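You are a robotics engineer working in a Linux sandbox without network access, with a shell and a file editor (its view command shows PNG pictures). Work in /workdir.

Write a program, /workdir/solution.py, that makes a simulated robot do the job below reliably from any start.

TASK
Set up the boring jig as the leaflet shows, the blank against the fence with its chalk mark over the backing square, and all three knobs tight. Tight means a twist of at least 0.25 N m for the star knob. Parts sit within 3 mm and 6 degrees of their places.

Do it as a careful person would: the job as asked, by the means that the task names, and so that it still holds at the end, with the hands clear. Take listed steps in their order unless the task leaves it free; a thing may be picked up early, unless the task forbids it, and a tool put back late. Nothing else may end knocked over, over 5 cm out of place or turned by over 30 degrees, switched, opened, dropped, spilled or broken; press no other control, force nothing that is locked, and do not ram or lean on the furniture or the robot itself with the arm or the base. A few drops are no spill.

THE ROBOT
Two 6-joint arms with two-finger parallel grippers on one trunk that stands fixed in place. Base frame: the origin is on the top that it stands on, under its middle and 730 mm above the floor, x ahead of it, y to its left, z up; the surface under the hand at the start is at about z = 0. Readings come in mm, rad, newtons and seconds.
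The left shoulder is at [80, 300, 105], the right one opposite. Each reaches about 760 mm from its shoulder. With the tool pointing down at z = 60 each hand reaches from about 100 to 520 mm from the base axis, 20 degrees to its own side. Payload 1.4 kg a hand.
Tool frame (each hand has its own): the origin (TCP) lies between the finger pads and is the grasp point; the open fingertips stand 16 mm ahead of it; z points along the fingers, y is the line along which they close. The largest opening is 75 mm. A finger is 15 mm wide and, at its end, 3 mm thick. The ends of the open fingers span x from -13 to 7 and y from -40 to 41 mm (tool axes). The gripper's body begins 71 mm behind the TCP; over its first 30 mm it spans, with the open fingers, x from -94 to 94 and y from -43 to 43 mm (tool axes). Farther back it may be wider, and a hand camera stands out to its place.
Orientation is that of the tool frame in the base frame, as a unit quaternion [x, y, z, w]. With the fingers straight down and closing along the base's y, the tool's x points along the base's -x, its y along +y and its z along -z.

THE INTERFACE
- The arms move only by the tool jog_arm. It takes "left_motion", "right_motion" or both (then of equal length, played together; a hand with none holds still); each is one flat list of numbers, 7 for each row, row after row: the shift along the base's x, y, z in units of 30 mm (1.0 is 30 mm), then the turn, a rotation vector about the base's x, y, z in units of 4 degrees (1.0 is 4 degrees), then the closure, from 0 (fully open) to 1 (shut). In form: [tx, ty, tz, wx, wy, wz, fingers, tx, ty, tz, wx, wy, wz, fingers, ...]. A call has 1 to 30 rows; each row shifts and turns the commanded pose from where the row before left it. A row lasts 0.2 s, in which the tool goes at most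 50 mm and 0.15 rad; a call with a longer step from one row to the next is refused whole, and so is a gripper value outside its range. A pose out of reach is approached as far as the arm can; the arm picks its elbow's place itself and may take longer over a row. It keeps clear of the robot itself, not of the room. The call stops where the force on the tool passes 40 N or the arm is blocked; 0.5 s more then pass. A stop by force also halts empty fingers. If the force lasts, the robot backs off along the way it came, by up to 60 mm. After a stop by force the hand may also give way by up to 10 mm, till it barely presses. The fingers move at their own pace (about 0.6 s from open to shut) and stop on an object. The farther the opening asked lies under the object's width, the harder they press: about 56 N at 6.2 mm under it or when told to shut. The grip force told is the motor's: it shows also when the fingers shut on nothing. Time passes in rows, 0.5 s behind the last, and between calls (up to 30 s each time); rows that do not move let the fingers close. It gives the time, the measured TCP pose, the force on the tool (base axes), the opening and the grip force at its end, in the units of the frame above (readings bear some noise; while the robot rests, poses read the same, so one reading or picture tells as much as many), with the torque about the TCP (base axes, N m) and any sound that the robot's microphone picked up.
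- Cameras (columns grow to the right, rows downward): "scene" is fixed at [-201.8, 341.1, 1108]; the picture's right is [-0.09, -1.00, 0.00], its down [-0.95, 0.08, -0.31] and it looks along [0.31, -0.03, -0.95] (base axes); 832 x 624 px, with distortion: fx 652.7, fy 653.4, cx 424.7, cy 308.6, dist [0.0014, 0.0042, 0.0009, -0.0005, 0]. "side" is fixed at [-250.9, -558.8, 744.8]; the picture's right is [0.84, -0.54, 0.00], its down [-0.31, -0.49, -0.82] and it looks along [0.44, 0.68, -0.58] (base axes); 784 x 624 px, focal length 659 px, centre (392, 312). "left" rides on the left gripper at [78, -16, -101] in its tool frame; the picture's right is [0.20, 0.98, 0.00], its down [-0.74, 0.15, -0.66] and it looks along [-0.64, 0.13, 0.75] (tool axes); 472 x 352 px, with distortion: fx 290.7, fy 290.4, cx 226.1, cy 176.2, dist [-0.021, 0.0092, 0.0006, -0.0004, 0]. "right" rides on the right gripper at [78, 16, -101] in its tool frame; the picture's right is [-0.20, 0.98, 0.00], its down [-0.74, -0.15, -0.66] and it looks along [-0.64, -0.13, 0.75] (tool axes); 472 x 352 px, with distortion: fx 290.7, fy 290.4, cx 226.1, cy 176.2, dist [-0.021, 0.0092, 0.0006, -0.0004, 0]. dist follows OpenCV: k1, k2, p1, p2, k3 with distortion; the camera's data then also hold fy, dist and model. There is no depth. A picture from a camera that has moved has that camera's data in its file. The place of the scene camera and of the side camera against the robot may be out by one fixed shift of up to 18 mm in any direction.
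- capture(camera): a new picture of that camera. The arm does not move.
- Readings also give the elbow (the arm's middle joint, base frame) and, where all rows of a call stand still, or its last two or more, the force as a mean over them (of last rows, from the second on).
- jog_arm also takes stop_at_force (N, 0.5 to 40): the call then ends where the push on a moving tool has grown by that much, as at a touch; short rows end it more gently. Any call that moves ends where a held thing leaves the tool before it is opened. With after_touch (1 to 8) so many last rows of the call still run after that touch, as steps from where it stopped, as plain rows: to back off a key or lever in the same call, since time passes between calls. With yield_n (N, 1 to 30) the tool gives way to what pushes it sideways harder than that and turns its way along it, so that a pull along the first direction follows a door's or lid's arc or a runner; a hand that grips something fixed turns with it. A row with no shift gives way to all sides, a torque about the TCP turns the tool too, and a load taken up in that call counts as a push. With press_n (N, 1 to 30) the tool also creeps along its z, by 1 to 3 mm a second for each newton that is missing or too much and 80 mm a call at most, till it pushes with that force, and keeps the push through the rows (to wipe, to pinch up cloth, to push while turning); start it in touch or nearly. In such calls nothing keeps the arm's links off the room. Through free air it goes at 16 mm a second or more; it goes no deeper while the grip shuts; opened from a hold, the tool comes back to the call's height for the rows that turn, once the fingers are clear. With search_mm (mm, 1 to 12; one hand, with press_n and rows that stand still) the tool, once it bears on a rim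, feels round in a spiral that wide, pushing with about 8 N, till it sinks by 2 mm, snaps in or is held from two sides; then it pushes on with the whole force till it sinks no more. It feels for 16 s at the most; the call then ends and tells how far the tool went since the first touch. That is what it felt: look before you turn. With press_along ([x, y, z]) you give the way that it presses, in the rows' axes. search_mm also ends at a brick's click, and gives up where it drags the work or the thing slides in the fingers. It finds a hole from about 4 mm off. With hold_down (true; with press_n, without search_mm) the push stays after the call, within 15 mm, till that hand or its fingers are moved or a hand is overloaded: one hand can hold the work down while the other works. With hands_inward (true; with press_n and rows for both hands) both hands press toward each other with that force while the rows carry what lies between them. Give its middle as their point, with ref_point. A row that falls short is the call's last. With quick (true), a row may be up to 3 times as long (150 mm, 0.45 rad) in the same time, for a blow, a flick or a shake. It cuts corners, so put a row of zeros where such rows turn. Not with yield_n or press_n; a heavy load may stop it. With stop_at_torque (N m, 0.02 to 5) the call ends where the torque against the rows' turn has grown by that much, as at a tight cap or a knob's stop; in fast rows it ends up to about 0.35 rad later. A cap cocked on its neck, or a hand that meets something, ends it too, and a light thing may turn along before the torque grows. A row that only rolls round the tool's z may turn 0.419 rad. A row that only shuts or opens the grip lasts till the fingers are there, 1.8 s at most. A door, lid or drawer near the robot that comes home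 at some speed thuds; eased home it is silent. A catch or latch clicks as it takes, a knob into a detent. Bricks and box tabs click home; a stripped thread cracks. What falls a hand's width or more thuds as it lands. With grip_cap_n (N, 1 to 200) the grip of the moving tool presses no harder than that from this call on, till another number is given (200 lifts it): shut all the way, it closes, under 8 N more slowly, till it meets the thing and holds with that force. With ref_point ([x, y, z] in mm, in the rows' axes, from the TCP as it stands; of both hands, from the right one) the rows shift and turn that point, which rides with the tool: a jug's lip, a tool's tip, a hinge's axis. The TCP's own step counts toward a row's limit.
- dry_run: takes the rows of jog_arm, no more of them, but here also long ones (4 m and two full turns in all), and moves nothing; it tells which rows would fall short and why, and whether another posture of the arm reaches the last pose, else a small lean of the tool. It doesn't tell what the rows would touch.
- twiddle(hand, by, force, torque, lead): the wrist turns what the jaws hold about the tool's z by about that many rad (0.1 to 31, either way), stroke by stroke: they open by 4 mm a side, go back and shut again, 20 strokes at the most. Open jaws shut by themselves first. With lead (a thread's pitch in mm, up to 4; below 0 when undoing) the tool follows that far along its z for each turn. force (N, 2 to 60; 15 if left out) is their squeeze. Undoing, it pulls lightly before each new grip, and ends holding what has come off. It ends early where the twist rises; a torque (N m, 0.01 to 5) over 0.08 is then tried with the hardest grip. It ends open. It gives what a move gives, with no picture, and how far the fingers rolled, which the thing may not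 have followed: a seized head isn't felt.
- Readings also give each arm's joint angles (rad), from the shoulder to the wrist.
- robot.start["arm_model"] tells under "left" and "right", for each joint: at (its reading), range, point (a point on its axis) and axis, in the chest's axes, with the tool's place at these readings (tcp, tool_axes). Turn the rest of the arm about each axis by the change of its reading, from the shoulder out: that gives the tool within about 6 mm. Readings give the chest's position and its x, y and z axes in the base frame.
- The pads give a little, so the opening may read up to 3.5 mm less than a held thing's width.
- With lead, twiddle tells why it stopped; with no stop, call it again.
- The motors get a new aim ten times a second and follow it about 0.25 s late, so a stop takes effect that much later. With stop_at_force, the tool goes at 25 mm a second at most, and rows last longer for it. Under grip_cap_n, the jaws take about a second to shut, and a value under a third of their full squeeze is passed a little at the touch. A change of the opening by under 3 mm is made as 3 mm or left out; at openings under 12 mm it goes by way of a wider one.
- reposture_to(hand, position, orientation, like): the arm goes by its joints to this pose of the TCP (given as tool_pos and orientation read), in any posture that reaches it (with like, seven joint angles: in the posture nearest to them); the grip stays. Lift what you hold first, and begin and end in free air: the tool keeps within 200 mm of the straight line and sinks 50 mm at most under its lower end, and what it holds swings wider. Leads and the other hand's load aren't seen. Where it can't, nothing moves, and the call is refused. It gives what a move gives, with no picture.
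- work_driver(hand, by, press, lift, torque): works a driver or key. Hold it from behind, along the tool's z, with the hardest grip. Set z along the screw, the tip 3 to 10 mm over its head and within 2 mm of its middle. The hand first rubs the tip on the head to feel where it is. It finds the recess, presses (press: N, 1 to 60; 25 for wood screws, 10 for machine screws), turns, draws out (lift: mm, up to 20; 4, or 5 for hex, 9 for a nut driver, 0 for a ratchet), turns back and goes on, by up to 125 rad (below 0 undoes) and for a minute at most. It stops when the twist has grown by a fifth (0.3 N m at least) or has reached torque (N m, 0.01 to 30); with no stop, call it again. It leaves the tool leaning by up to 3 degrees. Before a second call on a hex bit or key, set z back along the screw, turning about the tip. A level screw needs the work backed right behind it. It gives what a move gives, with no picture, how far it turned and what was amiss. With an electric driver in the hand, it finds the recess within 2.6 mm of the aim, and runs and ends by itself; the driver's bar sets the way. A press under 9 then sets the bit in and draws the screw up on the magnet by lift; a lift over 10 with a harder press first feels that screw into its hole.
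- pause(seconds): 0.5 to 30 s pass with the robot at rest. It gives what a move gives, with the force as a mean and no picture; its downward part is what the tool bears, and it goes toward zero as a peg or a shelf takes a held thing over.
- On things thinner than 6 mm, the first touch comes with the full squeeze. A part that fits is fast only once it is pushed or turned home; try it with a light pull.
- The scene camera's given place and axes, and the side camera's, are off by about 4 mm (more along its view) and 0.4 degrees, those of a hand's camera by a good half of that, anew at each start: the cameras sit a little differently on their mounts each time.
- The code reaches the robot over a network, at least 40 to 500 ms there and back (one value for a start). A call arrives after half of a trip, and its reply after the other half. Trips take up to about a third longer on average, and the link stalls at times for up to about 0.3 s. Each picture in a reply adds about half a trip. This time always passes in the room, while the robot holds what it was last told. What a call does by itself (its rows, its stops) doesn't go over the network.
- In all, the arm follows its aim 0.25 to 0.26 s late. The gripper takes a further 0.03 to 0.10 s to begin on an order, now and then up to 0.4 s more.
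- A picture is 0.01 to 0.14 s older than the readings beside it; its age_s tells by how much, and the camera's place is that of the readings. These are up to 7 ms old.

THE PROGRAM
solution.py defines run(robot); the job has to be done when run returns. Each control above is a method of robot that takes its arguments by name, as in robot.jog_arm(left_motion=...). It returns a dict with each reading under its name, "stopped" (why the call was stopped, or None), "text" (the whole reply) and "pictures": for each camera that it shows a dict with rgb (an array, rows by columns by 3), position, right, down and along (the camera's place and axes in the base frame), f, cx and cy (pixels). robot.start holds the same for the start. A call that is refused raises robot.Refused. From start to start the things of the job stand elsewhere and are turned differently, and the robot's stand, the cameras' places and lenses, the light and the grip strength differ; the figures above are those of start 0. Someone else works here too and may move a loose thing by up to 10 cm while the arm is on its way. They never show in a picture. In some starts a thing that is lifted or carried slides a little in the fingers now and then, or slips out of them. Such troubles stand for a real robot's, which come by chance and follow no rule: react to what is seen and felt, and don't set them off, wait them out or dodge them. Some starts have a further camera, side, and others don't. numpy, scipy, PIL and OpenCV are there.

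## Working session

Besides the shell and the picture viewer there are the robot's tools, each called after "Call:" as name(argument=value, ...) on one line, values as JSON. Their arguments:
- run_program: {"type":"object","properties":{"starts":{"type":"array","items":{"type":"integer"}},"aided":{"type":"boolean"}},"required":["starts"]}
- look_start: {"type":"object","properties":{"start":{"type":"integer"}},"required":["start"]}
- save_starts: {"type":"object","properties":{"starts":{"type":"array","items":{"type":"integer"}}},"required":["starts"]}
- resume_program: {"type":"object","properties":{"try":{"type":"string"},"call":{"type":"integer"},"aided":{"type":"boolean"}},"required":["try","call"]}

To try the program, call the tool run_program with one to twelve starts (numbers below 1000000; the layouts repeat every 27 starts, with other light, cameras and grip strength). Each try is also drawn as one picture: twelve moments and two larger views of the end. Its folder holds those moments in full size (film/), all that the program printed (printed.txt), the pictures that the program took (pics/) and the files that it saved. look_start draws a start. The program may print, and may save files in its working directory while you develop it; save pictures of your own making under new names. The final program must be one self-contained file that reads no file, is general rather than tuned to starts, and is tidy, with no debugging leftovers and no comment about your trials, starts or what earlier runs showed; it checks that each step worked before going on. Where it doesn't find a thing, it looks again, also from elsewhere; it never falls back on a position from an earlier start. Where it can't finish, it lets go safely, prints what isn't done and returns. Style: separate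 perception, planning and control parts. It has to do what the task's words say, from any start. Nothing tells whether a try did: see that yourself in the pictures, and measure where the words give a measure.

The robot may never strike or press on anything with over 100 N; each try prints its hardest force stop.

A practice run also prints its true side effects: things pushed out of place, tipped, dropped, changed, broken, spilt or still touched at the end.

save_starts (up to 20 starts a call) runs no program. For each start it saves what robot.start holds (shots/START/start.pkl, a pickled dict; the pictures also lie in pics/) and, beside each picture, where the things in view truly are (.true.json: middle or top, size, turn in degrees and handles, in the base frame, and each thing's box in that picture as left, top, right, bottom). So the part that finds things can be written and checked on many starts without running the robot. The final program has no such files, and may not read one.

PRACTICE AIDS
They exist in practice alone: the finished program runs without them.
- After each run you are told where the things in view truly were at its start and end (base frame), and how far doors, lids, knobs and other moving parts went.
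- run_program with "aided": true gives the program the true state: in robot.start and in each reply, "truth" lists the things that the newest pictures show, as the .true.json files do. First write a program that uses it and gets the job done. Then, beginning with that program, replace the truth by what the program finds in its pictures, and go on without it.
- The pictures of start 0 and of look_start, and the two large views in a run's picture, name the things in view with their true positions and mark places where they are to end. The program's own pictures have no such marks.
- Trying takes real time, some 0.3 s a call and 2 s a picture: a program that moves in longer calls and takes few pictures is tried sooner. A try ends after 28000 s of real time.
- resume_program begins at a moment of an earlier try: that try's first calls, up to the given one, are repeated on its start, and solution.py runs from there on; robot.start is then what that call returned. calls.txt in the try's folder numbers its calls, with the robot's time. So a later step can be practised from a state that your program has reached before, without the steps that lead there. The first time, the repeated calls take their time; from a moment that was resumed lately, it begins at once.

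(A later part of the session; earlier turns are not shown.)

```bash
cd /workdir && cat src/8_planning.py
```

```text
# ======================================================================================
# Planning
# ======================================================================================

@dataclass(eq=False)
class Step:
    """One part to fit.

    seat: its pose in the base's frame. touch: how far above the seat it can first touch.
    stops: the shifts from the seat at which the fingers may leave it, the best first.
    ground: what the fingers must clear there.
    """
    kind: Kind
    seat: np.ndarray
    touch: float
    where: str = ""
    stops: tuple = ((0, 0, 0),)
    ground: list = field(default_factory=lambda: BASE.shape.solids)

    @property
    def name(self):
        return f"{self.where} {self.kind.name}".strip()


THREAD_LENGTH, THREAD_PITCH = 5.4, 1.25


def leaflet_steps():
    """The parts in the leaflet's order; the blank is first put down a finger's width short of the fence."""
    def pair(kind, places, z, touch, stops):
        return [Step(kind, pose(at=(*place, z)), touch, where, stops) for place, where in zip(places, ("left", "right"))]

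    on_thread = (UP * THREAD_LENGTH,)
    return [Step(SQUARE, pose(at=(*POCKET, -6)), 12, ground=FINGER_NOTCHES + BASE.shape.solids[1:]),
            Step(FENCE, pose(at=(0, FENCE_STUDS[0][1], 15)), 40),
            *pair(WASHER, FENCE_STUDS, 31.5, 10, (UP * 3,)),
            *pair(KNOB, FENCE_STUDS, 45, 7, on_thread),
            *pair(PIN, INNER_HOLES, 4, 14, (UP * 0, UP * 7)),
            Step(HEEL, pose(at=(*HEEL_POCKET, 9)), 4),
            Step(BLANK, pose(at=(5, 10.4, 11)), 22, stops=((0, -12, 0),)),
            Step(BAR, pose(rot_z(np.pi / 2), (*CLAMP_STUD, 29)), 21),
            Step(KNOB, pose(at=(*CLAMP_STUD, 48)), 7, "clamp", on_thread)]


def alike_poses(kind, T):
    """The poses in which a thing looks as it does at T."""
    count = kind.folds or 24
    flips = [np.eye(3)] if kind in (KNOB, PIN, BLANK) else [np.eye(3), rot_x(np.pi)]
    return [T @ pose(rot_z(2 * np.pi * k / count) @ flip) for flip in flips for k in range(count)]


def nearest_alike(kind, T, other):
    """Of the poses that look like T, the one that is turned the least against another."""
    T = max(alike_poses(kind, T), key=lambda option: np.trace(option[:3, :3].T @ other[:3, :3]))
    return T if kind.folds else pose(aligning(other[:3, 2], T[:3, 2]) @ other[:3, :3], T[:3, 3])


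def tidied(kind, T):
    """The same placement, named so that the thing's z points up and a round thing's y lies level."""
    if kind not in (KNOB, PIN, BLANK) and T[2, 2] < -0.5:
        T = T @ pose(rot_x(np.pi))
    if not kind.folds:
        T = T @ pose(rot_z(np.arctan2(T[2, 1], T[2, 0]) if abs(T[2, 2]) < 0.95 else -yaw_of(T)))
    return T


@dataclass(eq=False)
class Grasp:
    """The tool's pose in a thing's frame, the width it closes on and how much it is disliked."""
    T: np.ndarray
    width: float
    pitch: float
    cost: float


def make_grasps(widths, tips, pitches=(0, 12, -12, 24, -24, 35, -35, 45, -43), liked=0, shifts=(0,)):
    """Grasps from above: widths by yaw, the fingertips' heights in the thing, and leans toward the camera."""
    pinch, corners = np.array([-1, 0, 10.]), np.array([(7, 0, 16.4), (-5.6, 0, 16.4)])
    grasps = []
    for (yaw, width), (rank, tip), pitch, shift in itertools.product(widths.items(), enumerate(tips), pitches, shifts):
        R = rot_z(yaw * DEG) @ TOOL_DOWN @ rot_y(-pitch * DEG)
        height = tip - ((corners - pinch) @ R[2]).min()
        at = rot_z(yaw * DEG) @ (shift, 0, height) - R @ pinch
        grasps.append(Grasp(pose(R, at), width, pitch, abs(pitch - liked) / 20 + rank + abs(shift - shifts[0]) / 20))
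    return grasps


def all_round(width, step=15):
    return dict.fromkeys(range(0, 360, step), width)


GRASPS = {
    SQUARE: make_grasps(all_round(50, 90), (-3,), shifts=(-2, 15, -15)),
    FENCE: make_grasps(all_round(40, 180), (-8,), (0, 8, 16, 24, -12), liked=16, shifts=(8, 25, -15)),
    WASHER: make_grasps(all_round(24), (-3.5, -0.5)),
    KNOB: make_grasps({yaw: 38 if yaw % 60 == 0 else 42 for yaw in range(0, 360, 30)}, (0.5, 4)),
    PIN: make_grasps(all_round(20), (0, 4)),
    HEEL: make_grasps({0: 24, 90: 36, 180: 24, 270: 36}, (-4,)),
    BLANK: make_grasps(all_round(46, 180), (-4,), shifts=(0, 15, -15)),
    BAR: make_grasps(all_round(28, 180), (-4,)),
}


@dataclass
class Plan:
    """How one arm takes a thing to its stop, a pose in the base's frame at or near the step's seat."""
    arm: object
    grasp: Grasp
    opening: float
    step: Step
    stop: np.ndarray
    cost: float

    @property
    def depth(self):
        """How far the thing sinks from its first touch to the stop."""
        return self.step.touch - self.stop[2, 3] + self.step.seat[2, 3]


def pick_rise(thing, tool):
    """How far above its grasp the hand waits and looks."""
    top = apply(thing.T, thing.kind.shape.corners)[:, 2].max()
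    return max(top + 14 - apply(tool, (0, 0, 16.4))[2], 26)


def ball_gap(a, b):
    return (np.linalg.norm(a[:, None, :3] - b[:, :3], axis=2) - a[:, 3:] - b[:, 3]).min()


class Planner:
    """Chooses grasps, viewpoints and free paths."""

    def __init__(self, arms, world):
        self.arms, self.world = arms, world
        self.random = np.random.default_rng(0)

    def obstacles(self, *left_out):
        return self.world.solids(*left_out) + self.world.walls + STAND

    def clearance(self, arm, q, opening, solids, load=None, floor=0., other_arm=True):
        """The room left round an arm at the given joints; load is a set of points in the tool frame."""
        frames = arm.model.frames(q)
        spheres = arm_balls(frames, arm.sign)
        upper = len(LINK_BALLS[arm.sign][1])
        hand = [finger_points(opening)] + ([] if load is None else [load])
        hand = np.vstack([np.c_[points, np.zeros(len(points))] for points in hand]
                         + [np.c_[PALM_POINTS, np.full(len(PALM_POINTS), 5)]])
        hand[:, :3] = apply(frames[6], hand[:, :3])
        body = np.vstack([hand, spheres[upper:] + (0, 0, 0, 4)])
        points, radii = body[:, :3], body[:, 3]
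        room = min((points[:, 2] - radii).min() - floor, 40)
        low, high = (points - radii[:, None]).min(0), (points + radii[:, None]).max(0)
        for solid in solids:
            if max((solid.low - high).max(), (low - solid.high).max()) < room:
                room = min(room, (solid.gap(points) - radii).min())
        ends = np.vstack([hand[::7], spheres[-len(LINK_BALLS[arm.sign][6]):]])
        room = min(room, ball_gap(ends, spheres[:upper]))
        return min(room, self.apart(arm, q) - 10) if other_arm else room

    def apart(self, arm, q):
        """The gap between an arm at the given joints and the other arm."""
        other = self.other(arm)
        return ball_gap(self.arm_spheres(arm, q), self.arm_spheres(other, other.joints))

    def other(self, arm):
        return self.arms[1 - self.arms.index(arm)]

    @staticmethod
    def arm_spheres(arm, q):
        frames = arm.model.frames(q)
        hand = np.vstack([balls((-45, 0, -80), (-25, 0, -60), 80), balls((0, 0, -10), (0, 0, -10), 50)])
        return np.vstack([arm_balls(frames, arm.sign), np.c_[apply(frames[6], hand[:, :3]), hand[:, 3]]])

    # ---- paths

    def lifted(self, arm, q, height, load):
        """Joints that bring the lowest point of the hand and its load up to a height, leaning out if need be."""
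        tool = arm.model.tool(q)
        points = np.vstack([finger_points(FULL_OPENING)[::5]] + ([] if load is None else [load]))
        if apply(tool, points)[:, 2].min() >= height:
            return q
        across = np.cross(unit(np.r_[tool[:2, 3] - shoulder(arm.sign)[:2], 0]), UP)
        for lean, back in ((0, 0), (6, 0), (12, 0), (20, 0), (20, 30), (30, 60)):
            T = nudged(tool, np.r_[across * lean * DEG, back * np.cross(across, UP)])
            result = arm.model.joints_for(shifted(T, UP * (height - apply(T, points)[:, 2].min())))
            if result is not None:
                return result
        return None

    def route(self, arm, goal, opening, load=None, left_out=(), other_arm=True):
        """Joint waypoints of a free path from where the arm is to the goal, as low as may be, or None."""
        solids = self.obstacles(*left_out) + GUARDED
        margin = 12 if arm.model.calibrated else 30

        def room(q):
            return self.clearance(arm, q, opening, solids, load, other_arm=other_arm)

        def free(path):
            for a, b in zip(path, path[1:]):
                count = int(np.abs((b - a) * (500, 450, 330, 240, 170, 130)).sum() / 18) + 1
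                need = min(margin, room(a) - 1.5, room(b) - 1.5)
                if any(room(a + (b - a) * k / count) < need for k in range(1, count)):
                    return False
            return all(room(q) > min(margin, room(path[0]), room(path[-1])) - 1.5 for q in path[1:-1])

        start = arm.joints
        if distance(arm.tool, arm.model.tool(goal)) < 50 and free([start, goal]):
            return [goal]
        ends = []
        for height in (50, 72, 100, 125, 160)[0 if arm.model.calibrated else 2:]:
            a, b = self.lifted(arm, start, height, load), self.lifted(arm, goal, height, load)
            if a is not None and b is not None and free([start, a]) and free([b, goal]):
                ends.append((a, b))
                if free([a, b]):
                    return [a, b, goal]
        for attempt in range(120 if ends else 0):
            a, b = ends[-1 - attempt % min(len(ends), 2)]
            via = np.array([0, 0.05, 1.35, 1.45, np.pi / 2, 0]) + self.random.normal(size=6) * min(attempt / 60, 0.4)
            shares = self.random.random(2) if attempt else (0.5, 0.5)
            via[[0, 5]] += (a + (b - a) * shares[0])[0], (a + (b - a) * shares[1])[5]
            via = np.clip(via, JOINT_LOW + 0.05, JOINT_HIGH - 0.05)
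            first, last = np.r_[a[0], via[1:]], np.r_[b[0], via[1:]]
            for path in ([a, via, b], [a, first, last, b]):
                if min(room(q) for q in path[1:-1]) > margin and free(path):
                    return path + [goal]
        return None

    def parking(self, arm):
        """Joint poses in which an arm is drawn in and out of the way, the best first."""
        poses = [np.array([-swing * DEG, lift, elbow, 1.5, np.pi / 2, 0])
                 for swing in (50, 30, 10, -15, -40) for lift, elbow in ((-0.15, 1.6), (-0.5, 1.9))]
        solids = self.obstacles()
        return [q for q in poses if self.clearance(arm, q, FULL_OPENING, solids, other_arm=False) > 35]

    # ---- viewpoints

    def viewpoints(self, arm, point, ranges=(200, 250, 160), leans=(0, 18, -18, 35, -35), margin=15, left_out=()):
        """(cost, joints) from which the hand's camera has a point in plain view above the fingers."""
        mount = arm.model.mount
        sight = mount[:3, :3] @ unit(np.array([0, -0.3, 1]))
        solids, blockers = self.obstacles() + GUARDED, self.world.solids(*left_out) + STAND
        out = unit(np.r_[point[:2] - shoulder(arm.sign)[:2], 0])
        options = []
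        for yaw, lean, length in itertools.product(np.arange(0, 360, 30) * DEG, leans, ranges):
            R = turn(np.cross(out, UP) * lean * DEG) @ rot_z(yaw) @ TOOL_DOWN
            T = pose(R, point - R @ (mount[:3, 3] + length * sight))
            q = arm.model.joints_for(T)
            if q is not None and joint_room(q) > 0.03 and T[2, 3] > 55:
                slant = angle_between(R @ sight, -UP)
                options.append((abs(slant - 25 * DEG) * 2 + abs(length - ranges[0]) / 60 + abs(q[5]) * 0.25
                                + 0.15 * np.abs(q - arm.joints).sum(), q))
        for cost, q in sorted(options, key=lambda option: option[0]):
            eye = apply(arm.model.tool(q), mount[:3, 3])
            if (not any(solid.hides(eye, point[None], 1)[0] for solid in blockers)
                    and self.clearance(arm, q, FULL_OPENING, solids, other_arm=False) > margin):
                yield cost, q

    def calibration_poses(self, arm, count=9):
        """Joint poses that show the base and differ from each other as much as they can."""
        base = self.world.base
        options = [option for spot in ((-70, 0), (0, -10), (70, 0))
                   for option in self.viewpoints(arm, apply(base.T, (*spot, 0)), (220, 280), (0, 15, -15, 30, 45), 36,
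                                                 self.world.things) if option[0] < 3.4 and option[1][1] > -0.7]
        if not options:
            return []
        poses = np.array([q for _, q in sorted(options, key=lambda option: option[0])])
        scaled, chosen = poses * (2, 1.5, 1.5, 1.2, 2.5, 0.7), [0]
        while len(chosen) < min(count, len(poses)):
            chosen.append(np.linalg.norm(scaled[:, None] - scaled[chosen], axis=2).min(1).argmax())
        order = chosen[:1]
        while len(order) < len(chosen):
            order.append(min(set(chosen) - set(order), key=lambda i: np.abs(poses[i] - poses[order[-1]]).sum()))
        return list(poses[order])

    # ---- grasps

    def stance(self, arm, tool, rise):
        """The joints at a pose and above it, and a cost for being near their limits; None if out of reach."""
        low = arm.model.joints_for(tool)
        high = None if low is None else arm.model.joints_for(shifted(tool, UP * rise))
        if high is None:
            return None
        room = min(joint_room(low), joint_room(high))
        return None if room < 0.03 else (low, high, 4 * max(0.2 - room, 0) + 1.5 * max(0.7 - low[2], 0))

    def turning_range(self, arm, tool, centre, opening):
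        """The widest span of turns about the upright through a point that the tool can make, as (from, to)."""
        solids = self.obstacles()

        def possible(angle):
            stance = self.stance(arm, swung(tool, centre, angle), 14)
            return stance is not None and self.clearance(arm, stance[0], opening, solids, other_arm=False) > 3

        def limit(sign):
            return [0., *itertools.takewhile(possible, sign * np.arange(1, 24) * 10 * DEG)][-1]

        return limit(-1), limit(1)

    def placing(self, arm, goal, step):
        """The joints at and above a goal and the cost of putting a thing there; None if that cannot be done."""
        stance = self.stance(arm, goal, step.touch + 8) if goal[2, 2] < -0.55 else None
        if stance is None:
            return None
        low, high, cost = stance
        cost += max(self.world.base.solids()[0].gap(np.r_[apply(goal, (-60, 0, 20))[:2], 20]) + 20, 0) / 50
        cost += 2 * (1 + goal[2, 2]) + (0 if arm.model.calibrated else 3)
        if step.kind is KNOB and step.touch:
            if goal[2, 2] > -np.cos(15 * DEG):
                return None
            cost += 3 * max(0.6 - arm.sign * low[5], 0)  # the wrist needs room for the first turn
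        return low, high, cost

    def transfer(self, thing, steps, suits=lambda plan: True):
        """The best plan to take a thing to a stop of one of the steps with a single grasp, or None."""
        base, kind = self.world.base, thing.kind
        near = self.obstacles()
        far = self.obstacles(thing, base) + [solid.moved(base.T) for solid in steps[0].ground]
        stops = [(step, shifted(seat, shift), rank) for step in steps for seat in alike_poses(kind, step.seat)
                 for rank, shift in enumerate(step.stops)]
        targets = base.T @ np.array([stop for _, stop, _ in stops])
        options, placings = [], {}
        for arm, grasp in itertools.product(self.arms, GRASPS[kind]):
            tool = thing.T @ grasp.T
            pick = self.stance(arm, tool, pick_rise(thing, tool)) if tool[2, 2] < -0.55 else None
            for (step, stop, rank), goal in zip(stops, targets @ grasp.T) if pick else ():
                key = (arm.sign, (np.round(goal[:3], 2) + 0).tobytes())
                if key not in placings:
                    placings[key] = self.placing(arm, goal, step)
                if placings[key]:
                    low, _, awkward = placings[key]
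                    cost = grasp.cost + pick[2] + awkward + rank + 2 * (1 + tool[2, 2]) + 0.1 * abs(pick[0][5] - low[5])
                    options.append((cost, arm, grasp, pick, key, step, stop))
        best, rooms, allowed = None, {}, {}
        for cost, arm, grasp, pick, key, step, stop in sorted(options, key=lambda option: option[0]):
            if best and cost > best.cost - 0.2:
                break
            if (arm, grasp) not in rooms:
                rooms[arm, grasp] = self.pick_room(arm, grasp, pick, near)
            room, opening = rooms[arm, grasp]
            if room < 0.8:
                continue
            if key not in rooms:
                rooms[key] = min(self.clearance(arm, q, grasp.width + 5, far, other_arm=False) for q in placings[key][:2])
            plan = Plan(arm, grasp, opening, step, stop, cost + max(6 - room, 0) / 2 + max(4 - rooms[key], 0) / 2)
            if rooms[key] >= 0.8 and (best is None or plan.cost < best.cost) and suits(plan):
                if (arm, grasp) not in allowed:
                    allowed[arm, grasp] = self.guard_allows(arm, pick, opening)
                best = plan if allowed[arm, grasp] else best
        return best

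    def next_move(self, thing, step):
        """The plan that seats a thing, or else one that lays it where a better grasp can follow; None if neither."""
        direct = self.transfer(thing, [step])
        if direct and direct.cost < 7:
            return direct
        onward, start = {}, thing.T

        def leads_on(plan):
            if id(plan.step) not in onward:
                thing.T = self.world.base.T @ plan.step.seat
                onward[id(plan.step)] = self.transfer(thing, [step])
                thing.T = start
            return onward[id(plan.step)] is not None and (not direct or onward[id(plan.step)].cost < direct.cost - 2)

        stops = self.stopovers(thing)
        return (self.transfer(thing, stops, leads_on) if stops else None) or direct

    def pick_room(self, arm, grasp, stance, solids):
        """The room round the fingers at a grasp, with the opening that leaves the most."""
        return max((min(self.clearance(arm, q, opening, solids, floor=-3, other_arm=False) for q in stance[:2]), opening)
                   for opening in (grasp.width + 15, grasp.width + 9))

    def guard_allows(self, arm, stance, opening):
        """Whether the robot's own guard lets the hand come down to a stance."""
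        low, high = stance[:2]
        room = self.clearance(arm, low, opening, GUARDED + MAST, floor=-100, other_arm=False)
        return room > 20 or (room > -12 and arm.may_reach(high, low, opening))

    def shove(self, thing, length):
        """(arm, tool pose) from which shut fingers can push a thing on the base toward the fence, or None."""
        base, fingers = self.world.base.T, finger_points(0)
        solids, corners = self.obstacles(thing), apply(inverse(base) @ thing.T, thing.kind.shape.corners)
        options = []
        for arm, yaw, aside in itertools.product(self.arms, np.arange(-195, 16, 15) * DEG, (0, -10, -20)):
            tool = pose(rot_z(yaw) @ TOOL_DOWN, (0, 0, 24))
            points = apply(tool, fingers)
            x, y, _ = max(points[points[:, 2] < corners[:, 2].max()], key=lambda point: point[1])
            start = base @ shifted(tool, (corners[:, 0].mean() + aside - x, corners[:, 1].min() - 5 - y, 0))
            stances = [self.stance(arm, shifted(start, base[:3, 1] * along), 45) for along in (0, length + 12)]
            if all(stances) and arm.model.calibrated:
                room = min(self.clearance(arm, stance[0], 0, solids, other_arm=False) for stance in stances)
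                if room > 3:
                    options.append((stances[0][2] - aside / 10 + abs(np.sin(yaw)) + max(7 - room, 0), arm, start))
        return min(options, key=lambda option: option[0])[1:] if options else None

    def stopovers(self, thing):
        """Steps that put a thing down upright on the free front of the base, between two grasps."""
        kind, base = thing.kind, self.world.base
        others = [solid for solid in self.world.solids(thing, base) + base.solids()[1:] if solid.high[2] > BASE_HEIGHT + 3]
        seats = [pose(rot_z(yaw * DEG), (*spot, kind.rests[0][1]))
                 for spot in ((-85, -48), (103, -48)) for yaw in range(0, 360 // (kind.folds or 360), 30)]
        return [Step(kind, seat, 0) for seat in seats
                if all(solid.gap(apply(base.T @ seat, kind.points)).min() > 6 for solid in others)]
```

```bash
cd /workdir && cat src/9_arm.py src/B_job.py
```

```text
# ======================================================================================
# Control: one arm
# ======================================================================================

class Trouble(Exception):
    """A step did not work out; it may be tried again."""


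class Arm:
    """Moves one arm by true tool poses and keeps its latest readings."""
    SHAKE = np.array([.6, .5, -.5, .5, .5, .5]) * DEG

    def __init__(self, robot, side):
        self.robot, self.side, self.sign = robot, side, SIDES[side]
        self.model = ArmModel(self.sign)
        self.slack, self.swing = 0., robot.start[side + "_joint angles"][0]
        self.read(robot.start)
        self.aim = self.read_pose
        self.trim = np.zeros(6)
        self.asked_opening = FULL_OPENING
        self.load, self.held = None, None

    def read(self, reply):
        """Takes in a reply; the tool's position refines the joint angles, which come coarsely rounded."""
        q = np.delete(reply[self.side + "_joint angles"], 2)
        slopes = position_slopes(q, self.sign)
        miss = reply[self.side + "_tool_pos"] - link_frames(q, self.sign)[6][:3, 3]
        q = q + slopes.T @ np.linalg.solve(slopes @ slopes.T + 1e4 * np.eye(3), miss)
        self.read_pose = link_frames(q, self.sign)[6]
        play = self.model.SWING_PLAY
        self.slack, self.swing = np.clip(self.slack - (q[0] - self.swing), -play, play), q[0]
        self.joints = q + np.r_[self.slack, np.zeros(5)]
        self.opening = reply[self.side + "_opening"]
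        self.force = np.array(reply[self.side + "_contact_force"])
        self.torque = np.array(reply[self.side + "_torque"])
        self.reply = reply  #DEV

    @property
    def tool(self):
        return self.model.tool(self.joints)

    @property
    def aim_joints(self):
        q = solve_joints(self.aim, self.sign)
        return self.joints if q is None else q

    def joints_for(self, T):
        q = self.model.joints_for(T)
        if q is None:
            raise Trouble("a pose is out of reach")
        return q

    def rows(self, path, opening):
        """The motion argument that leads from the present aim through joint poses, and the aim that it ends at."""
        rows, aim = [], self.aim
        for q in path:
            T = link_frames(q, self.sign)[6]
            step, aim = difference(T, aim), T
            rows += [*step[3:] / 30, *step[:3] / (4 * DEG), 1 - opening / FULL_OPENING]
        return {self.side + "_motion": [float(value) for value in rows]}, aim

    def may_reach(self, above, q, opening):
        """Asks the robot whether its guard lets the arm come down to a pose."""
        over = np.r_[above[0], 0, 1.6, 1.45, np.pi / 2, above[5]]
        path = np.vstack([np.linspace(self.aim_joints, over, 5)[1:], np.linspace(over, above, 4)[1:],
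                          np.linspace(above, q + (q - above) * 0.1, 3)[1:]])
        answer = self.robot.dry_run(**self.rows(path, opening)[0])
        log('    dry run', answer["text"][:90])  #DEV
        return f" {len(path)} (" not in answer["text"]

    def play(self, path, **options):
        """Sends the arm through joint poses, one to a row; tells whether it ran to the end."""
        for first in range(0, len(path), 30):
            motion, self.aim = self.rows(path[first:first + 30], self.asked_opening)
            reply = self.robot.jog_arm(**motion, **options)
            self.read(reply)
            if reply["stopped"] or distance(self.aim, self.read_pose) > 25:
                log('   stopped:', reply["stopped"], distance(self.aim, self.read_pose), self.force)  #DEV
                self.aim = self.read_pose
                return False
        return True

    def arrive(self, path):
        """Plays a path and ends it with a fading shake, so that friction and play leave the joints at their aims."""
        done = self.play(path[:-1] + [path[-1] + self.SHAKE * (-1) ** k * (1 - k / 6) for k in range(7)])
        self.slack, self.joints = 0., np.r_[self.swing, self.joints[1:]]
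        return done

    def reckon(self):
        """After a move in free air: takes the aim from the readings again if the two have come apart."""
        adrift = distance(link_frames(self.aim_joints - self.trim, self.sign)[6], self.read_pose) > 6
        if adrift:
            log('   adrift', (self.aim - self.read_pose)[:3, 3], self.force)  #DEV
            self.aim = link_frames(self.joints + self.trim, self.sign)[6]
        return adrift

    def travel(self, waypoints):
        """Moves through joint waypoints in free air."""
        path, start = [], self.aim_joints
        for q in waypoints:
            q = q + self.trim
            probes = [link_frames(start + (q - start) * k / 8, self.sign)[6] for k in range(9)]
            steps = np.array([difference(b, a) for a, b in zip(probes, probes[1:])])
            longest = max(np.linalg.norm(steps[:, 3:], axis=1).max() / 34,
                          np.linalg.norm(steps[:, :3], axis=1).max() / 0.115)
            path += list(np.linspace(start, q, int(8 * longest) + 2)[1:])
            start = q
        if not self.arrive(path):
            raise Trouble("the arm was stopped on its way")
        log('    travel', len(path), (self.aim - self.read_pose)[:3, 3])  #DEV
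        if not self.reckon():
            self.learn(waypoints[-1], 0.4)

    def learn(self, goal, gain):
        """Trims the aims by what the joints are short of a goal in free air."""
        self.trim = np.clip(self.trim + np.clip(gain * (goal - self.joints), -0.4 * DEG, 0.4 * DEG), -DEG, DEG)

    def aims(self, poses):
        return [self.joints_for(T) + self.trim for T in poses]

    def line(self, T, pace):
        """The joint aims along a straight line from where the tool is to T."""
        start = self.tool
        step = difference(T, start)
        count = int(max(np.linalg.norm(step[3:]) / pace, np.linalg.norm(step[:3]) / 0.1)) + 1
        return self.aims(nudged(start, step * k / count) for k in range(1, count + 1))

    def glide(self, T, pace=10., **options):
        """Moves the tool along a straight line; tells whether it ran to the end."""
        return self.play(self.line(T, pace), **options)

    def ease(self, T, pace=10.):
        return self.arrive(self.line(T, pace))

    def settle(self, T, tolerance=0.7, tries=3):
        """Brings the tool to T in free air."""
        for _ in range(tries):
            self.ease(T)
            miss = (T - self.tool)[:3, 3]
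            log('    settle', miss, np.degrees(self.trim))  #DEV
            if not self.reckon():
                self.learn(self.joints_for(T), 0.6)
            if np.linalg.norm(miss * (1, 1, 0.5)) < tolerance:
                break

    def stir(self, T, radius, turns=3):
        """Draws a widening spiral round T and comes back; the soft arm follows it with a smaller one."""
        phases = np.arange(1, 7 * turns + 1) / 7
        radii = radius * (0.4 + 0.6 * phases / turns)
        offsets = np.c_[np.cos(2 * np.pi * phases), np.sin(2 * np.pi * phases), 0 * phases] * radii[:, None]
        return self.arrive(self.aims([shifted(T, offset) for offset in offsets] + [T]))

    def grip(self, opening, **options):
        if opening != self.asked_opening:
            self.asked_opening = float(np.clip(opening, 0, FULL_OPENING))
            self.play([self.aim_joints], **options)
# ======================================================================================
# Control: the job
# ======================================================================================

class Job:
    """Works through the leaflet."""

    def __init__(self, robot):
        self.hands = Hands(robot)
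        self.world, self.eyes, self.planner = self.hands.world, self.hands.eyes, self.hands.planner
        self.steps = leaflet_steps()
        self.done = 0

    def survey(self):
        """Finds the base, the leaflet and all parts, and calibrates the nearer arm."""
        eyes, world = self.eyes, self.world
        views = []
        for camera in eyes.fixed_cameras:
            view = eyes.fixed_view(camera, self.hands.robot.start["pictures"][camera])
            seen = eyes.base_in(view, world.base and world.base.T)
            if seen is not None:
                if world.base is None:
                    world.set_base(levelled(seen, BASE_HEIGHT))
                eyes.register(camera, view, seen)
                views.append(view)
        eyes.find_leaflet(views)
        for view in views:
            eyes.scan(view)
        arm = min(self.hands.arms, key=lambda arm: np.linalg.norm(shoulder(arm.sign) - world.base.T[:3, 3] - (0, 60, 0)))
        self.hands.prepare(arm)
        self.search([kind for kind in STOCK if kind is not HOLDER])
        log('survey', [(t.kind.name[-5:], *t.T[:3, 3].astype(int).tolist(), round(float(t.merit), 2)) for t in world.things], [k.name for k in eyes.missing()])  #DEV

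    def outlooks(self):
        """Views in which to seek, as (view, middle, radius): of the fixed cameras first, then of the hands."""
        base = self.world.base.T[:3, 3]
        for choice in (0, 6):
            for arm in self.hands.arms:
                if abs(shoulder(arm.sign)[1] - base[1]) < 520:
                    self.hands.park(arm, choice)
            for camera in self.eyes.corrections:
                yield self.eyes.fixed_view(camera), None, (310, 480)
        for x, y in ((-190, 0), (-190, -170), (-190, 170), (0, 260), (190, 260), (160, 0), (0, 0), (0, -280),
                     (160, -280), (-190, -340), (-190, 340), (0, 420)):
            view = self.hands.look_at(base + (x, y, -BASE_HEIGHT))
            if view:
                yield view, base + (x, y, 0), 150

    def search(self, kinds):
        """Looks from one place after another until none of the kinds is missing."""
        def lacking():
            return [kind for kind in self.eyes.missing() if kind in kinds]

        for view, middle, radius in self.outlooks() if lacking() else ():
            self.eyes.scan(view, middle, radius)
            if lacking():
                self.eyes.scan(view, middle, radius, thorough=True)
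            snap(view, 'search', [(t.kind.shape, t.T) for t in self.world.things])  #DEV
            log('  search', [kind.name for kind in lacking()])  #DEV
            if not lacking():
                return

    def fit(self, step):
        hands = self.hands
        if not self.world.loose(step.kind):
            self.search([step.kind])
        if not self.world.loose(step.kind):
            raise Trouble(f"no {step.kind.name} is to be seen")
        thing = max(self.world.loose(step.kind), key=lambda thing: thing.T[2, 2] + thing.merit / 10)
        for _ in range(3):
            hands.inspect(thing)
            plan = self.planner.next_move(thing, step)
            if plan is None:
                raise Trouble(f"no grasp reaches the {step.kind.name}")
            log(' plan', plan.arm.side, plan.grasp.pitch, plan.cost, plan.opening, plan.step is step, plan.depth)  #DEV
            hands.take(thing, plan)
            hands.put(plan)
            if plan.step is step:
                hands.misfit(plan.arm, thing)
                if step.kind is BLANK:
                    hands.misfit(hands.push_home(thing, step.seat), thing)
                return
            thing.seat = None

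    def work(self):
        if self.world.base is None:
            self.survey()
        while self.done < len(self.steps):
            checkpoint(self.hands, done=self.done)  #DEV
            log('STEP', self.steps[self.done].name)  #DEV
            for attempt in range(4):
                try:
                    self.fit(self.steps[self.done])
                    break
                except Trouble as trouble:
                    log('TROUBLE', trouble)  #DEV
                    if attempt == 3 or any(arm.load for arm in self.hands.arms):
                        raise
            self.done += 1


def run(robot):
    Job(robot).work()
```

```bash
cd /workdir && cat src/A_skills.py; cat dev_tail.py; cat build.py
```

```text
# ======================================================================================
# Control: handling things
# ======================================================================================

class Hands:
    """The robot's skills: going, looking, taking and putting."""

    def __init__(self, robot):
        self.robot = robot
        self.world = World()
        self.arms = [Arm(robot, side) for side in SIDES]
        self.eyes = Eyes(robot, self.arms, self.world)
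        self.planner = Planner(self.arms, self.world)
        for arm in self.arms:
            arm.model.mount = inverse(arm.read_pose) @ camera_pose(robot.start["pictures"][arm.side])

    # ---- going and looking

    def route(self, arm, goal):
        load = None if arm.load is None else apply(arm.held, arm.load.kind.points)
        return self.planner.route(arm, goal, max(arm.opening, arm.asked_opening), load)

    def go(self, arm, goal):
        """Travels to a joint pose; the other arm makes way if it has to."""
        path = self.route(arm, goal) if self.planner.apart(arm, goal) > 40 else None
        if path is None:
            self.park(self.planner.other(arm))
            path = self.route(arm, goal)
        if path is None or self.planner.apart(arm, goal) < 15:
            raise Trouble("there is no free way for the arm")
        arm.travel(path)

    def park(self, arm, choice=0):
        poses = self.planner.parking(arm)
        for goal in poses[choice:] + poses[:choice]:
            if np.abs(goal - arm.joints).max() < 0.05:
                return
            path = self.route(arm, goal)
            if path:
                return arm.travel(path)

    def prepare(self, arm):
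        """Calibrates an arm before its first work."""
        if arm.model.calibrated:
            return
        arm.grip(FULL_OPENING)
        shots = []
        for goal in self.planner.calibration_poses(arm):
            try:
                self.go(arm, goal)
                shots.append(self.eyes.shot(arm))
            except Trouble:
                continue
        if not shots or not self.eyes.calibrate(arm, shots):
            raise Trouble(f"the {arm.side} hand's camera did not find the base")

    def look_at(self, point, subject=None, skip=0):
        """A hand camera's view of a point, from the best of its viewpoints after so many; None if there is none."""
        def effort(arm):
            return np.linalg.norm(point[:2] - shoulder(arm.sign)[:2]) + (0 if arm.model.calibrated else 300)

        for arm in sorted(self.arms, key=effort):
            if effort(arm) < 700 and next(self.planner.viewpoints(arm, point, left_out=[subject]), None):
                self.prepare(arm)
                arm.grip(FULL_OPENING)
                for _, goal in itertools.islice(self.planner.viewpoints(arm, point, left_out=[subject]), skip, skip + 4):
                    try:
                        self.go(arm, goal)
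                        return self.eyes.hand_view(arm)
                    except Trouble:
                        continue
        return None

    def inspect(self, thing):
        """Looks closely at a loose thing and its neighbours."""
        view = self.look_at(thing.T[:3, 3], thing)
        if view:
            self.study(view, thing)

    def study(self, view, thing):
        sighting = self.eyes.examine(view, thing, 18) or self.eyes.examine(view, thing, 110)
        snap(view, 'inspect', [(thing.kind.shape, sighting.T if sighting else thing.T)])  #DEV
        if sighting is None:
            self.world.forget(thing)
            raise Trouble(f"the {thing.kind.name} is not where it was")
        thing.T = tidied(thing.kind, sighting.T)
        for other in self.world.things:
            if (other is not thing and other.seat is None and other.kind in STOCK
                    and min(solid.gap(apply(thing.T, thing.kind.points)).min() for solid in other.solids()) < 45):
                sighting = self.eyes.examine(view, other, 14)
                if sighting and sighting.share > 0.3 and sighting.support > 0.5:
                    other.T = tidied(other.kind, sighting.T)

    # ---- taking

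    def take(self, thing, plan):
        arm, kind, grasp = plan.arm, thing.kind, plan.grasp
        self.prepare(arm)
        arm.grip(FULL_OPENING)
        tool = thing.T @ grasp.T
        rise = UP * pick_rise(thing, tool)
        self.go(arm, arm.joints_for(shifted(tool, rise)))
        view = self.eyes.hand_view(arm)
        fit = self.eyes.refine(view, thing, belief((2, 2, 10) if kind is KNOB else (.3, .3, 10), (5, 5, .8)))
        snap(view, 'take', [(kind.shape, fit.T)])  #DEV
        if fit.support < 0.42:
            self.study(view, thing)
            raise Trouble(f"the {kind.name} is not under the hand")
        thing.T = nearest_alike(kind, fit.T, thing.T)
        tool = thing.T @ grasp.T
        arm.grip(plan.opening)
        arm.settle(shifted(tool, rise * 0.6), 1, 2)
        arm.ease(tool)
        miss = (tool - arm.tool)[:3, 3]
        log('    at grasp', miss, arm.force)  #DEV
        if 1.3 < np.linalg.norm(miss) < 5:
            arm.ease(shifted(tool, miss * 0.8))
            log('    at grasp', (tool - arm.tool)[:3, 3], arm.force)  #DEV
        if distance(arm.tool, tool) > 3.5:
            arm.glide(shifted(tool, rise))
            raise Trouble(f"the fingers met something beside the {kind.name}")
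        held = inverse(arm.tool) @ thing.T
        arm.grip(0)
        log('    gripped', arm.opening, grasp.width, arm.reply[arm.side + '_grip_force'])  #DEV
        if not -6 < arm.opening - grasp.width < 3:
            arm.grip(plan.opening)
            arm.glide(shifted(tool, rise))
            raise Trouble(f"the fingers did not close on the {kind.name}")
        self.world.forget(thing)
        arm.load, arm.held = thing, shifted(held, (0, inverse(grasp.T)[1, 3] - held[1, 3], 0))
        arm.glide(shifted(tool, rise))
        self.check_load(arm, grasp)

    @staticmethod
    def check_load(arm, grasp):
        if arm.opening < grasp.width - 7:
            name, arm.load = arm.load.kind.name, None
            raise Trouble(f"the {name} slipped out of the fingers")

    # ---- putting

    def sight(self, plan):
        """Looks at the held thing and the base together; gives the tool pose that brings the thing to its stop."""
        arm = plan.arm
        self.check_load(arm, plan.grasp)
        kind, view = arm.load.kind, self.eyes.hand_view(arm)
        fit = self.eyes.in_hand(view, arm)
        if fit.support > 0.35:
            arm.held = nearest_alike(kind, inverse(arm.tool) @ fit.T, arm.held)
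        arm.load.T = arm.tool @ arm.held
        found = self.eyes.track_base(view, hidden_by=arm.load.solids())
        snap(view, 'sight', [(kind.shape, arm.load.T), (BASE.shape, self.world.base.T)], self.world.fitted())  #DEV
        if not found or fit.support <= 0.35:
            raise Trouble(f"the {kind.name} and its place do not show clearly")
        return self.world.base.T @ plan.stop @ inverse(arm.held)

    def line_up(self, plan):
        """Brings the held thing just above its place; gives the tool pose that brings it to its stop."""
        arm, goal = plan.arm, self.sight(plan)
        for _ in range(3):
            arm.settle(shifted(goal, UP * (plan.depth + 3)), 0.7, 2)
            before, goal = goal, self.sight(plan)
            log('    lined up', (arm.tool - goal)[:3, 3] - UP * plan.depth, np.degrees(difference(arm.tool, goal)[:3]))  #DEV
            if distance(before, goal) < 1.5:
                break
        return goal

    @staticmethod
    def lower(arm, goal, depth):
        """Lowers the held thing to the goal, feeling round where it sticks; tells whether it got there."""
        def height():
            return (arm.tool - goal)[2, 3]

        first = max(depth - 5, -2)
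        for level in [first, *np.linspace(first, -2, int(np.ceil((first + 2) / 8)) + 1)[1:]]:
            aim, sunk = shifted(goal, UP * level), max(level + 2.5, 2) if depth > 2 else 4
            arm.ease(aim, 4)
            log('    lower', level, (arm.tool - goal)[:3, 3], arm.force)  #DEV
            for radius in (4, 6):
                if height() > sunk:
                    arm.stir(shifted(goal, UP * max(height() - 4.5, level - 1)), radius)
                    log('    stirred', radius, (arm.tool - goal)[:3, 3], arm.force)  #DEV
            if height() > sunk + (1 if level < first else 0):
                return False
        return True

    def let_go(self, arm, width, seat):
        """Opens a little and rises clear of the thing, which is then at the seat."""
        thing, arm.load = arm.load, None
        thing.T, thing.seat = self.world.base.T @ seat, seat
        self.world.things.append(thing)
        arm.glide(shifted(arm.tool, UP * 0.5))
        arm.grip(width + 7)
        arm.glide(shifted(arm.tool, UP * pick_rise(thing, arm.tool)))
        arm.grip(FULL_OPENING)

    def put(self, plan):
        """Brings the held thing to its stop, screws it on if it is a knob for a stud, and lets go."""
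        arm, step, kind = plan.arm, plan.step, plan.step.kind
        goal = self.world.base.T @ plan.stop @ inverse(arm.held)
        self.go(arm, arm.joints_for(shifted(goal, UP * (plan.depth + 9))))
        for _ in range(3):
            goal = self.line_up(plan)
            checkpoint(self, plan=plan, goal=goal)  #DEV
            if self.lower(arm, goal, plan.depth):
                self.check_load(arm, plan.grasp)
                seat = shifted(plan.stop, UP * (step.seat - plan.stop)[2, 3])
                if kind is KNOB and step.touch:
                    screwing = Screwing(plan, goal, self.world.base.T @ plan.stop, self.planner)
                    if screwing.start():
                        screwing.finish()
                        return self.let_go(arm, 46, seat @ pose(rot_z(screwing.angle)))
                else:
                    if kind is PIN and step.touch:  # pushed outward, the pins leave the blank the most room
                        arm.ease(shifted(goal, self.world.base.T[:3, 0] * 2.5 * np.sign(seat[0, 3])))
                    return self.let_go(arm, plan.grasp.width, seat)
            arm.glide(shifted(arm.tool, UP * (plan.depth + 6 - (arm.tool - goal)[2, 3])))
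        raise Trouble(f"the {kind.name} does not go into its place")

    def push_home(self, thing, seat):
        """Pushes a thing on the base toward the fence until it is at the seat; gives the arm that did it."""
        length = (seat - thing.seat)[1, 3]
        choice = self.planner.shove(thing, length)
        if choice is None:
            raise Trouble(f"the fingers have no room to push the {thing.kind.name}")
        (arm, start), toward = choice, self.world.base.T[:3, 1]
        self.go(arm, arm.joints_for(shifted(start, UP * 45)))
        before = self.world.base.T
        self.eyes.track_base(self.eyes.hand_view(arm))
        start = self.world.base.T @ inverse(before) @ start
        arm.grip(0)
        arm.settle(shifted(start, UP * 22), 1, 2)
        arm.ease(start, 6)
        log('    behind', (arm.tool - start)[:3, 3], arm.force)  #DEV
        if distance(arm.tool, start) < 4:
            arm.glide(shifted(start, toward * (5 + length + 6)), 2.5)
            log('    pushed', (arm.tool - start)[:3, 3] @ toward - 5 - length, arm.force)  #DEV
            arm.glide(shifted(arm.tool, -toward * 7))
            thing.seat = shifted(thing.seat, (0, length, 0))
        arm.glide(shifted(arm.tool, UP * 45))
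        arm.grip(FULL_OPENING)
        return arm

    def misfit(self, arm, thing):
        """How far a fitted thing is seen to be off its seat, as a step; None if it does not show there."""
        view = self.eyes.hand_view(arm)
        self.eyes.track_base(view)
        tight = self.eyes.refine(view, thing, belief((.3, .3, 3), (2, 2, .3)))
        fit = self.eyes.refine(view, thing, belief((3, 3, 10), (5, 5, 3)))
        snap(view, 'check', [(thing.kind.shape, tight.T), (thing.kind.shape, fit.T)])  #DEV
        return difference(tight.T, thing.T) if tight.support > 0.4 else None


class Screwing:
    """Turns a held knob down its stud stroke by stroke; angles count from the pose in which it was set on."""
    LOBE = 60 * DEG
    TIGHT = 0.6  # N m as read; the wrist's own friction makes up about 0.15 of it

    def __init__(self, plan, tool, knob, planner):
        self.arm, self.grasp, self.tool, self.centre = plan.arm, plan.grasp, tool, knob[:3, 3]
        self.low, self.high = planner.turning_range(self.arm, tool, self.centre, 56)
        self.angle = self.turned = 0.
        log('    range', np.degrees([self.low, self.high]))  #DEV

    def pose_at(self, angle, turned, lift=0.):
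        sunk = min(turned / (2 * np.pi) * THREAD_PITCH, THREAD_LENGTH)
        return shifted(swung(self.tool, self.centre, angle), UP * (lift - sunk))

    def swing(self, angle, holding, lift=0., **options):
        """Turns the hand to an angle; tells whether it got there."""
        shares = np.linspace(0, 1, int(abs(angle - self.angle) / 0.135) + 2)[1:]
        poses = [self.pose_at(self.angle + (angle - self.angle) * share,
                              self.turned + holding * (self.angle - angle) * share, lift) for share in shares]
        done = self.arm.play(self.arm.aims(poses), **options)
        if not done:
            angle += turn_of(self.arm.tool[:3, :3] @ poses[-1][:3, :3].T)[2]
            angle += 2 * np.pi * (angle < self.low - 0.2)
        self.turned += holding * (self.angle - angle)
        self.angle = angle
        log('    swing', done, np.degrees(angle), self.turned / 2 / np.pi, (self.arm.tool - self.tool)[:3, 3], self.arm.torque[2], self.arm.opening)  #DEV
        return done

    def start(self):
        """Makes the first turn; tells whether the thread has taken, so that a light pull does not lift the knob."""
        if self.low > -100 * DEG:
            self.swing(self.high, False, -2)
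        self.swing(max(self.low, self.angle - np.pi), True, -2, stop_at_torque=0.35)
        before = self.arm.tool[2, 3]
        self.swing(self.angle, True, 7)
        taken = self.arm.tool[2, 3] - before < 3.5
        self.swing(self.angle if taken else 0., taken, 0 if taken else 9)
        return taken

    def regrip(self):
        lobes = (self.high - self.angle + 0.02) // self.LOBE
        if lobes < 1:
            raise Trouble("the wrist has no room to turn the star knob")
        self.arm.grip(56)
        self.swing(self.angle + lobes * self.LOBE, False)
        self.arm.grip(0)
        Hands.check_load(self.arm, self.grasp)

    def finish(self):
        """Runs the knob down and tightens it."""
        snug, twists = False, [0.]
        while self.turned < 2 * np.pi * (THREAD_LENGTH / THREAD_PITCH + 3):
            if self.angle - self.low < 9 * DEG:
                self.regrip()
            if snug:
                self.swing(self.angle - 7 * DEG, True)
                twists.append(self.arm.torque[2])
                if twists[-1] > self.TIGHT and twists[-2] > 0.7 * self.TIGHT:
                    return self.swing(self.angle + 4 * DEG, True)
                snug = len(twists) < 6 or max(twists[-3:]) > 0.3
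            else:
                snug, twists = not self.swing(self.low, True, -0.5, stop_at_torque=0.3), [0.]
        raise Trouble("the star knob does not get tight")
import pickle, io, time, base64, zlib, os
np.set_printoptions(linewidth=200, suppress=True, precision=2)
_LOG = []; _REC = []; STOP_AT_KNOB = False
def log(*a):
    if not _LOG: _LOG.append(open('log.txt', 'w'))
    print('%d/%.0f' % (_REC[0].n, _REC[0].t) if _REC else '', *[round(float(x), 2) if isinstance(x, (float, np.floating)) else x for x in a], file=_LOG[0], flush=True)
def show(T): return np.r_[T[:3, 3], np.degrees(turn_of(T[:3, :3]))]
def keep(name, *data):
    if _REC: pickle.dump(data, open(name + '.pkl', 'wb'))
def overlay(view, things, zoom=1.5, others=()):
    im = cv2.resize(view.rgb[..., ::-1], None, fx=zoom, fy=zoom, interpolation=cv2.INTER_CUBIC)
    for c in cv2.findContours(view.hidden.astype(np.uint8), cv2.RETR_LIST, cv2.CHAIN_APPROX_SIMPLE)[0]:
        cv2.polylines(im, [(c * zoom).astype(np.int32)], True, (255, 128, 0), 1)
    for k, (shape, T) in enumerate(things):
        uv = visible_edges(view, shape, T, others)[1]
        for p in uv: cv2.circle(im, tuple(np.round(((p + .5) * zoom - .5) * 16).astype(int).tolist()), 10, ((0, 255, 0), (0, 0, 255))[k % 2], -1, cv2.LINE_AA, 4)
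    return im
def snap(view, name, things, others=()):
    if _REC:
        cv2.imwrite('o_%04d_%s.jpg' % (_REC[0].n, name), overlay(view, things, 1.5, others))
        pickle.dump((view.T, view.focal, view.centre, view.lens, view.bench_colour, cv2.imencode('.png', view.rgb)[1], cv2.imencode('.png', view.hidden)[1], [T for _, T in things]), open('v_%04d_%s.pkl' % (_REC[0].n, name), 'wb'))
class Rec:
    def __init__(s, robot, n=0): s._r = robot; s.n = n; s.t = 0; s.start = robot.start; s.Refused = robot.Refused; _REC[:] = [s]
    def __getattr__(s, k):
        f = getattr(s._r, k)
        def g(**a):
            r = f(**a); s.n += 1; s.t = r.get('time', s.t); return r
        return g
class _P(pickle.Pickler):
    def persistent_id(s, o):
        if isinstance(o, Rec): return 'robot'
        if isinstance(o, Kind): return 'kind ' + o.name
        if isinstance(o, type) and globals().get(o.__name__) is o and o.__module__ == Kind.__module__: return 'class ' + o.__name__
class _U(pickle.Unpickler):
    def persistent_load(s, i):
        if i == 'robot': return _REC[0] if _REC else None
        if i[:5] == 'class': return globals()[i[6:]]
        return next(k for k in list(globals().values()) if isinstance(k, Kind) and k.name == i[5:])
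_DONE = [0]
def checkpoint(hands, **extra):
    if not _REC: return
    _DONE[0] = extra.setdefault('done', _DONE[0])
    for a in hands.arms: a.reply = {k: v for k, v in a.reply.items() if k != 'pictures'}
    with open('state_%04d.pkl' % _REC[0].n, 'wb') as f: _P(f).dump(dict(hands=hands, n=_REC[0].n, **extra))
def restore(robot, blob):
    Rec(robot); d = _U(io.BytesIO(zlib.decompress(base64.b64decode(blob)))).load(); _REC[0].n = d['n']
    job = Job.__new__(Job); h = job.hands = d['hands']; job.world, job.eyes, job.planner = h.world, h.eyes, h.planner
    job.steps = leaflet_steps(); job.done = _DONE[0] = d['done']
    return job, d
_run = run
def run(robot):
    try:
        if 'STATE' in globals():
            job, d = restore(robot, STATE)
            return experiment(job, d) if 'experiment' in globals() else job.work()
        _run(Rec(robot))
    except SystemExit: log('exit')
    except Exception:
        import traceback; log(traceback.format_exc()); print(traceback.format_exc()[-300:])
import glob,sys,re,base64,zlib
final='final' in sys.argv
parts=[f for f in sorted(glob.glob('/workdir/src/*.py'))]
text='\n\n'.join(open(f).read().rstrip('\n')+'\n' for f in parts)
dev=text+'\n\n'+open('/workdir/dev_tail.py').read()
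open('/workdir/sol.py','w').write(dev)
extra=[a for a in sys.argv[1:] if a.endswith('.py')]
if final: out=''.join(l for l in text.splitlines(True) if not l.rstrip().endswith('#DEV'))
else:
    out=dev+''.join('\n\n'+open(f).read() for f in extra)
    for a in sys.argv[1:]:
        if a.endswith('.pkl'): out+='\nSTATE=%r\n'%base64.b64encode(zlib.compress(open(a,'rb').read()))
        elif '=' in a: out+='\n'+a+'\n'
compile(out,'solution.py','exec')
if 'offline' not in sys.argv: open('/workdir/solution.py','w').write(out)
print(len(out.splitlines()),'lines')
```

Call:
resume_program(try="017_start12", call=39)

```text
start 12: the program ran to its end; ended at 108 s after 0 calls; force stops 0; side effects: jig backer is still touched; picture: runs/018_start12/film.png
truly, at the start (base frame, mm): backing square middle [104.0, 86.0, 6.0], turned 21.0 degrees; beech fence middle [423.0, 250.0, 15.0], turned -90.0 degrees; washer middle [335.0, 527.0, 25.0], turned -90.0 degrees; stop pin middle [481.0, 288.0, 18.0], turned 86.0 degrees; washer middle [285.0, 527.0, 25.0], turned -90.0 degrees; stop pin middle [281.0, 604.0, 18.0], turned 111.0 degrees; opener blank middle [174.0, -65.0, 11.0], turned -14.0 degrees; heel block middle [366.0, -25.0, 13.0], turned -144.0 degrees; clamp bar middle [313.0, -133.0, 7.0], turned -100.0 degrees; star knob middle [484.0, 522.0, 12.0], turned 124.0 degrees; star knob middle [464.0, 446.0, 12.0], turned -141.0 degrees; star knob middle [289.0, 468.0, 27.0], turned -113.0 degrees; cross screwdriver middle [338.0, -225.0, 15.0], turned 0.0 degrees; stop holder middle [208.0, 485.0, 10.0], turned -90.0 degrees; screw block middle [463.0, -420.0, 11.0], turned -90.0 degrees; cast opener middle [258.0, -315.0, 17.0], turned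 0.0 degrees
truly, at the end (base frame, mm): backing square middle [287.0, 278.0, 50.0], turned 179.0 degrees; beech fence middle [423.0, 250.0, 15.0], turned -90.0 degrees; washer middle [335.0, 527.0, 25.0], turned -90.0 degrees; stop pin middle [481.0, 288.0, 18.0], turned 86.0 degrees; washer middle [285.0, 527.0, 25.0], turned -90.0 degrees; stop pin middle [281.0, 604.0, 18.0], turned 111.0 degrees; opener blank middle [174.0, -65.0, 11.0], turned -14.0 degrees; heel block middle [366.0, -25.0, 13.0], turned -144.0 degrees; clamp bar middle [313.0, -133.0, 7.0], turned -100.0 degrees; star knob middle [484.0, 522.0, 12.0], turned 124.0 degrees; star knob middle [464.0, 446.0, 12.0], turned -141.0 degrees; star knob middle [289.0, 468.0, 27.0], turned -113.0 degrees; jig base middle [278.0, 250.0, 41.0], turned -90.0 degrees; cross screwdriver middle [338.0, -225.0, 15.0], turned 0.0 degrees; screw block middle [463.0, -420.0, 11.0], turned -90.0 degrees; cast opener middle [258.0, -315.0, 17.0], turned 0.0 degrees
```

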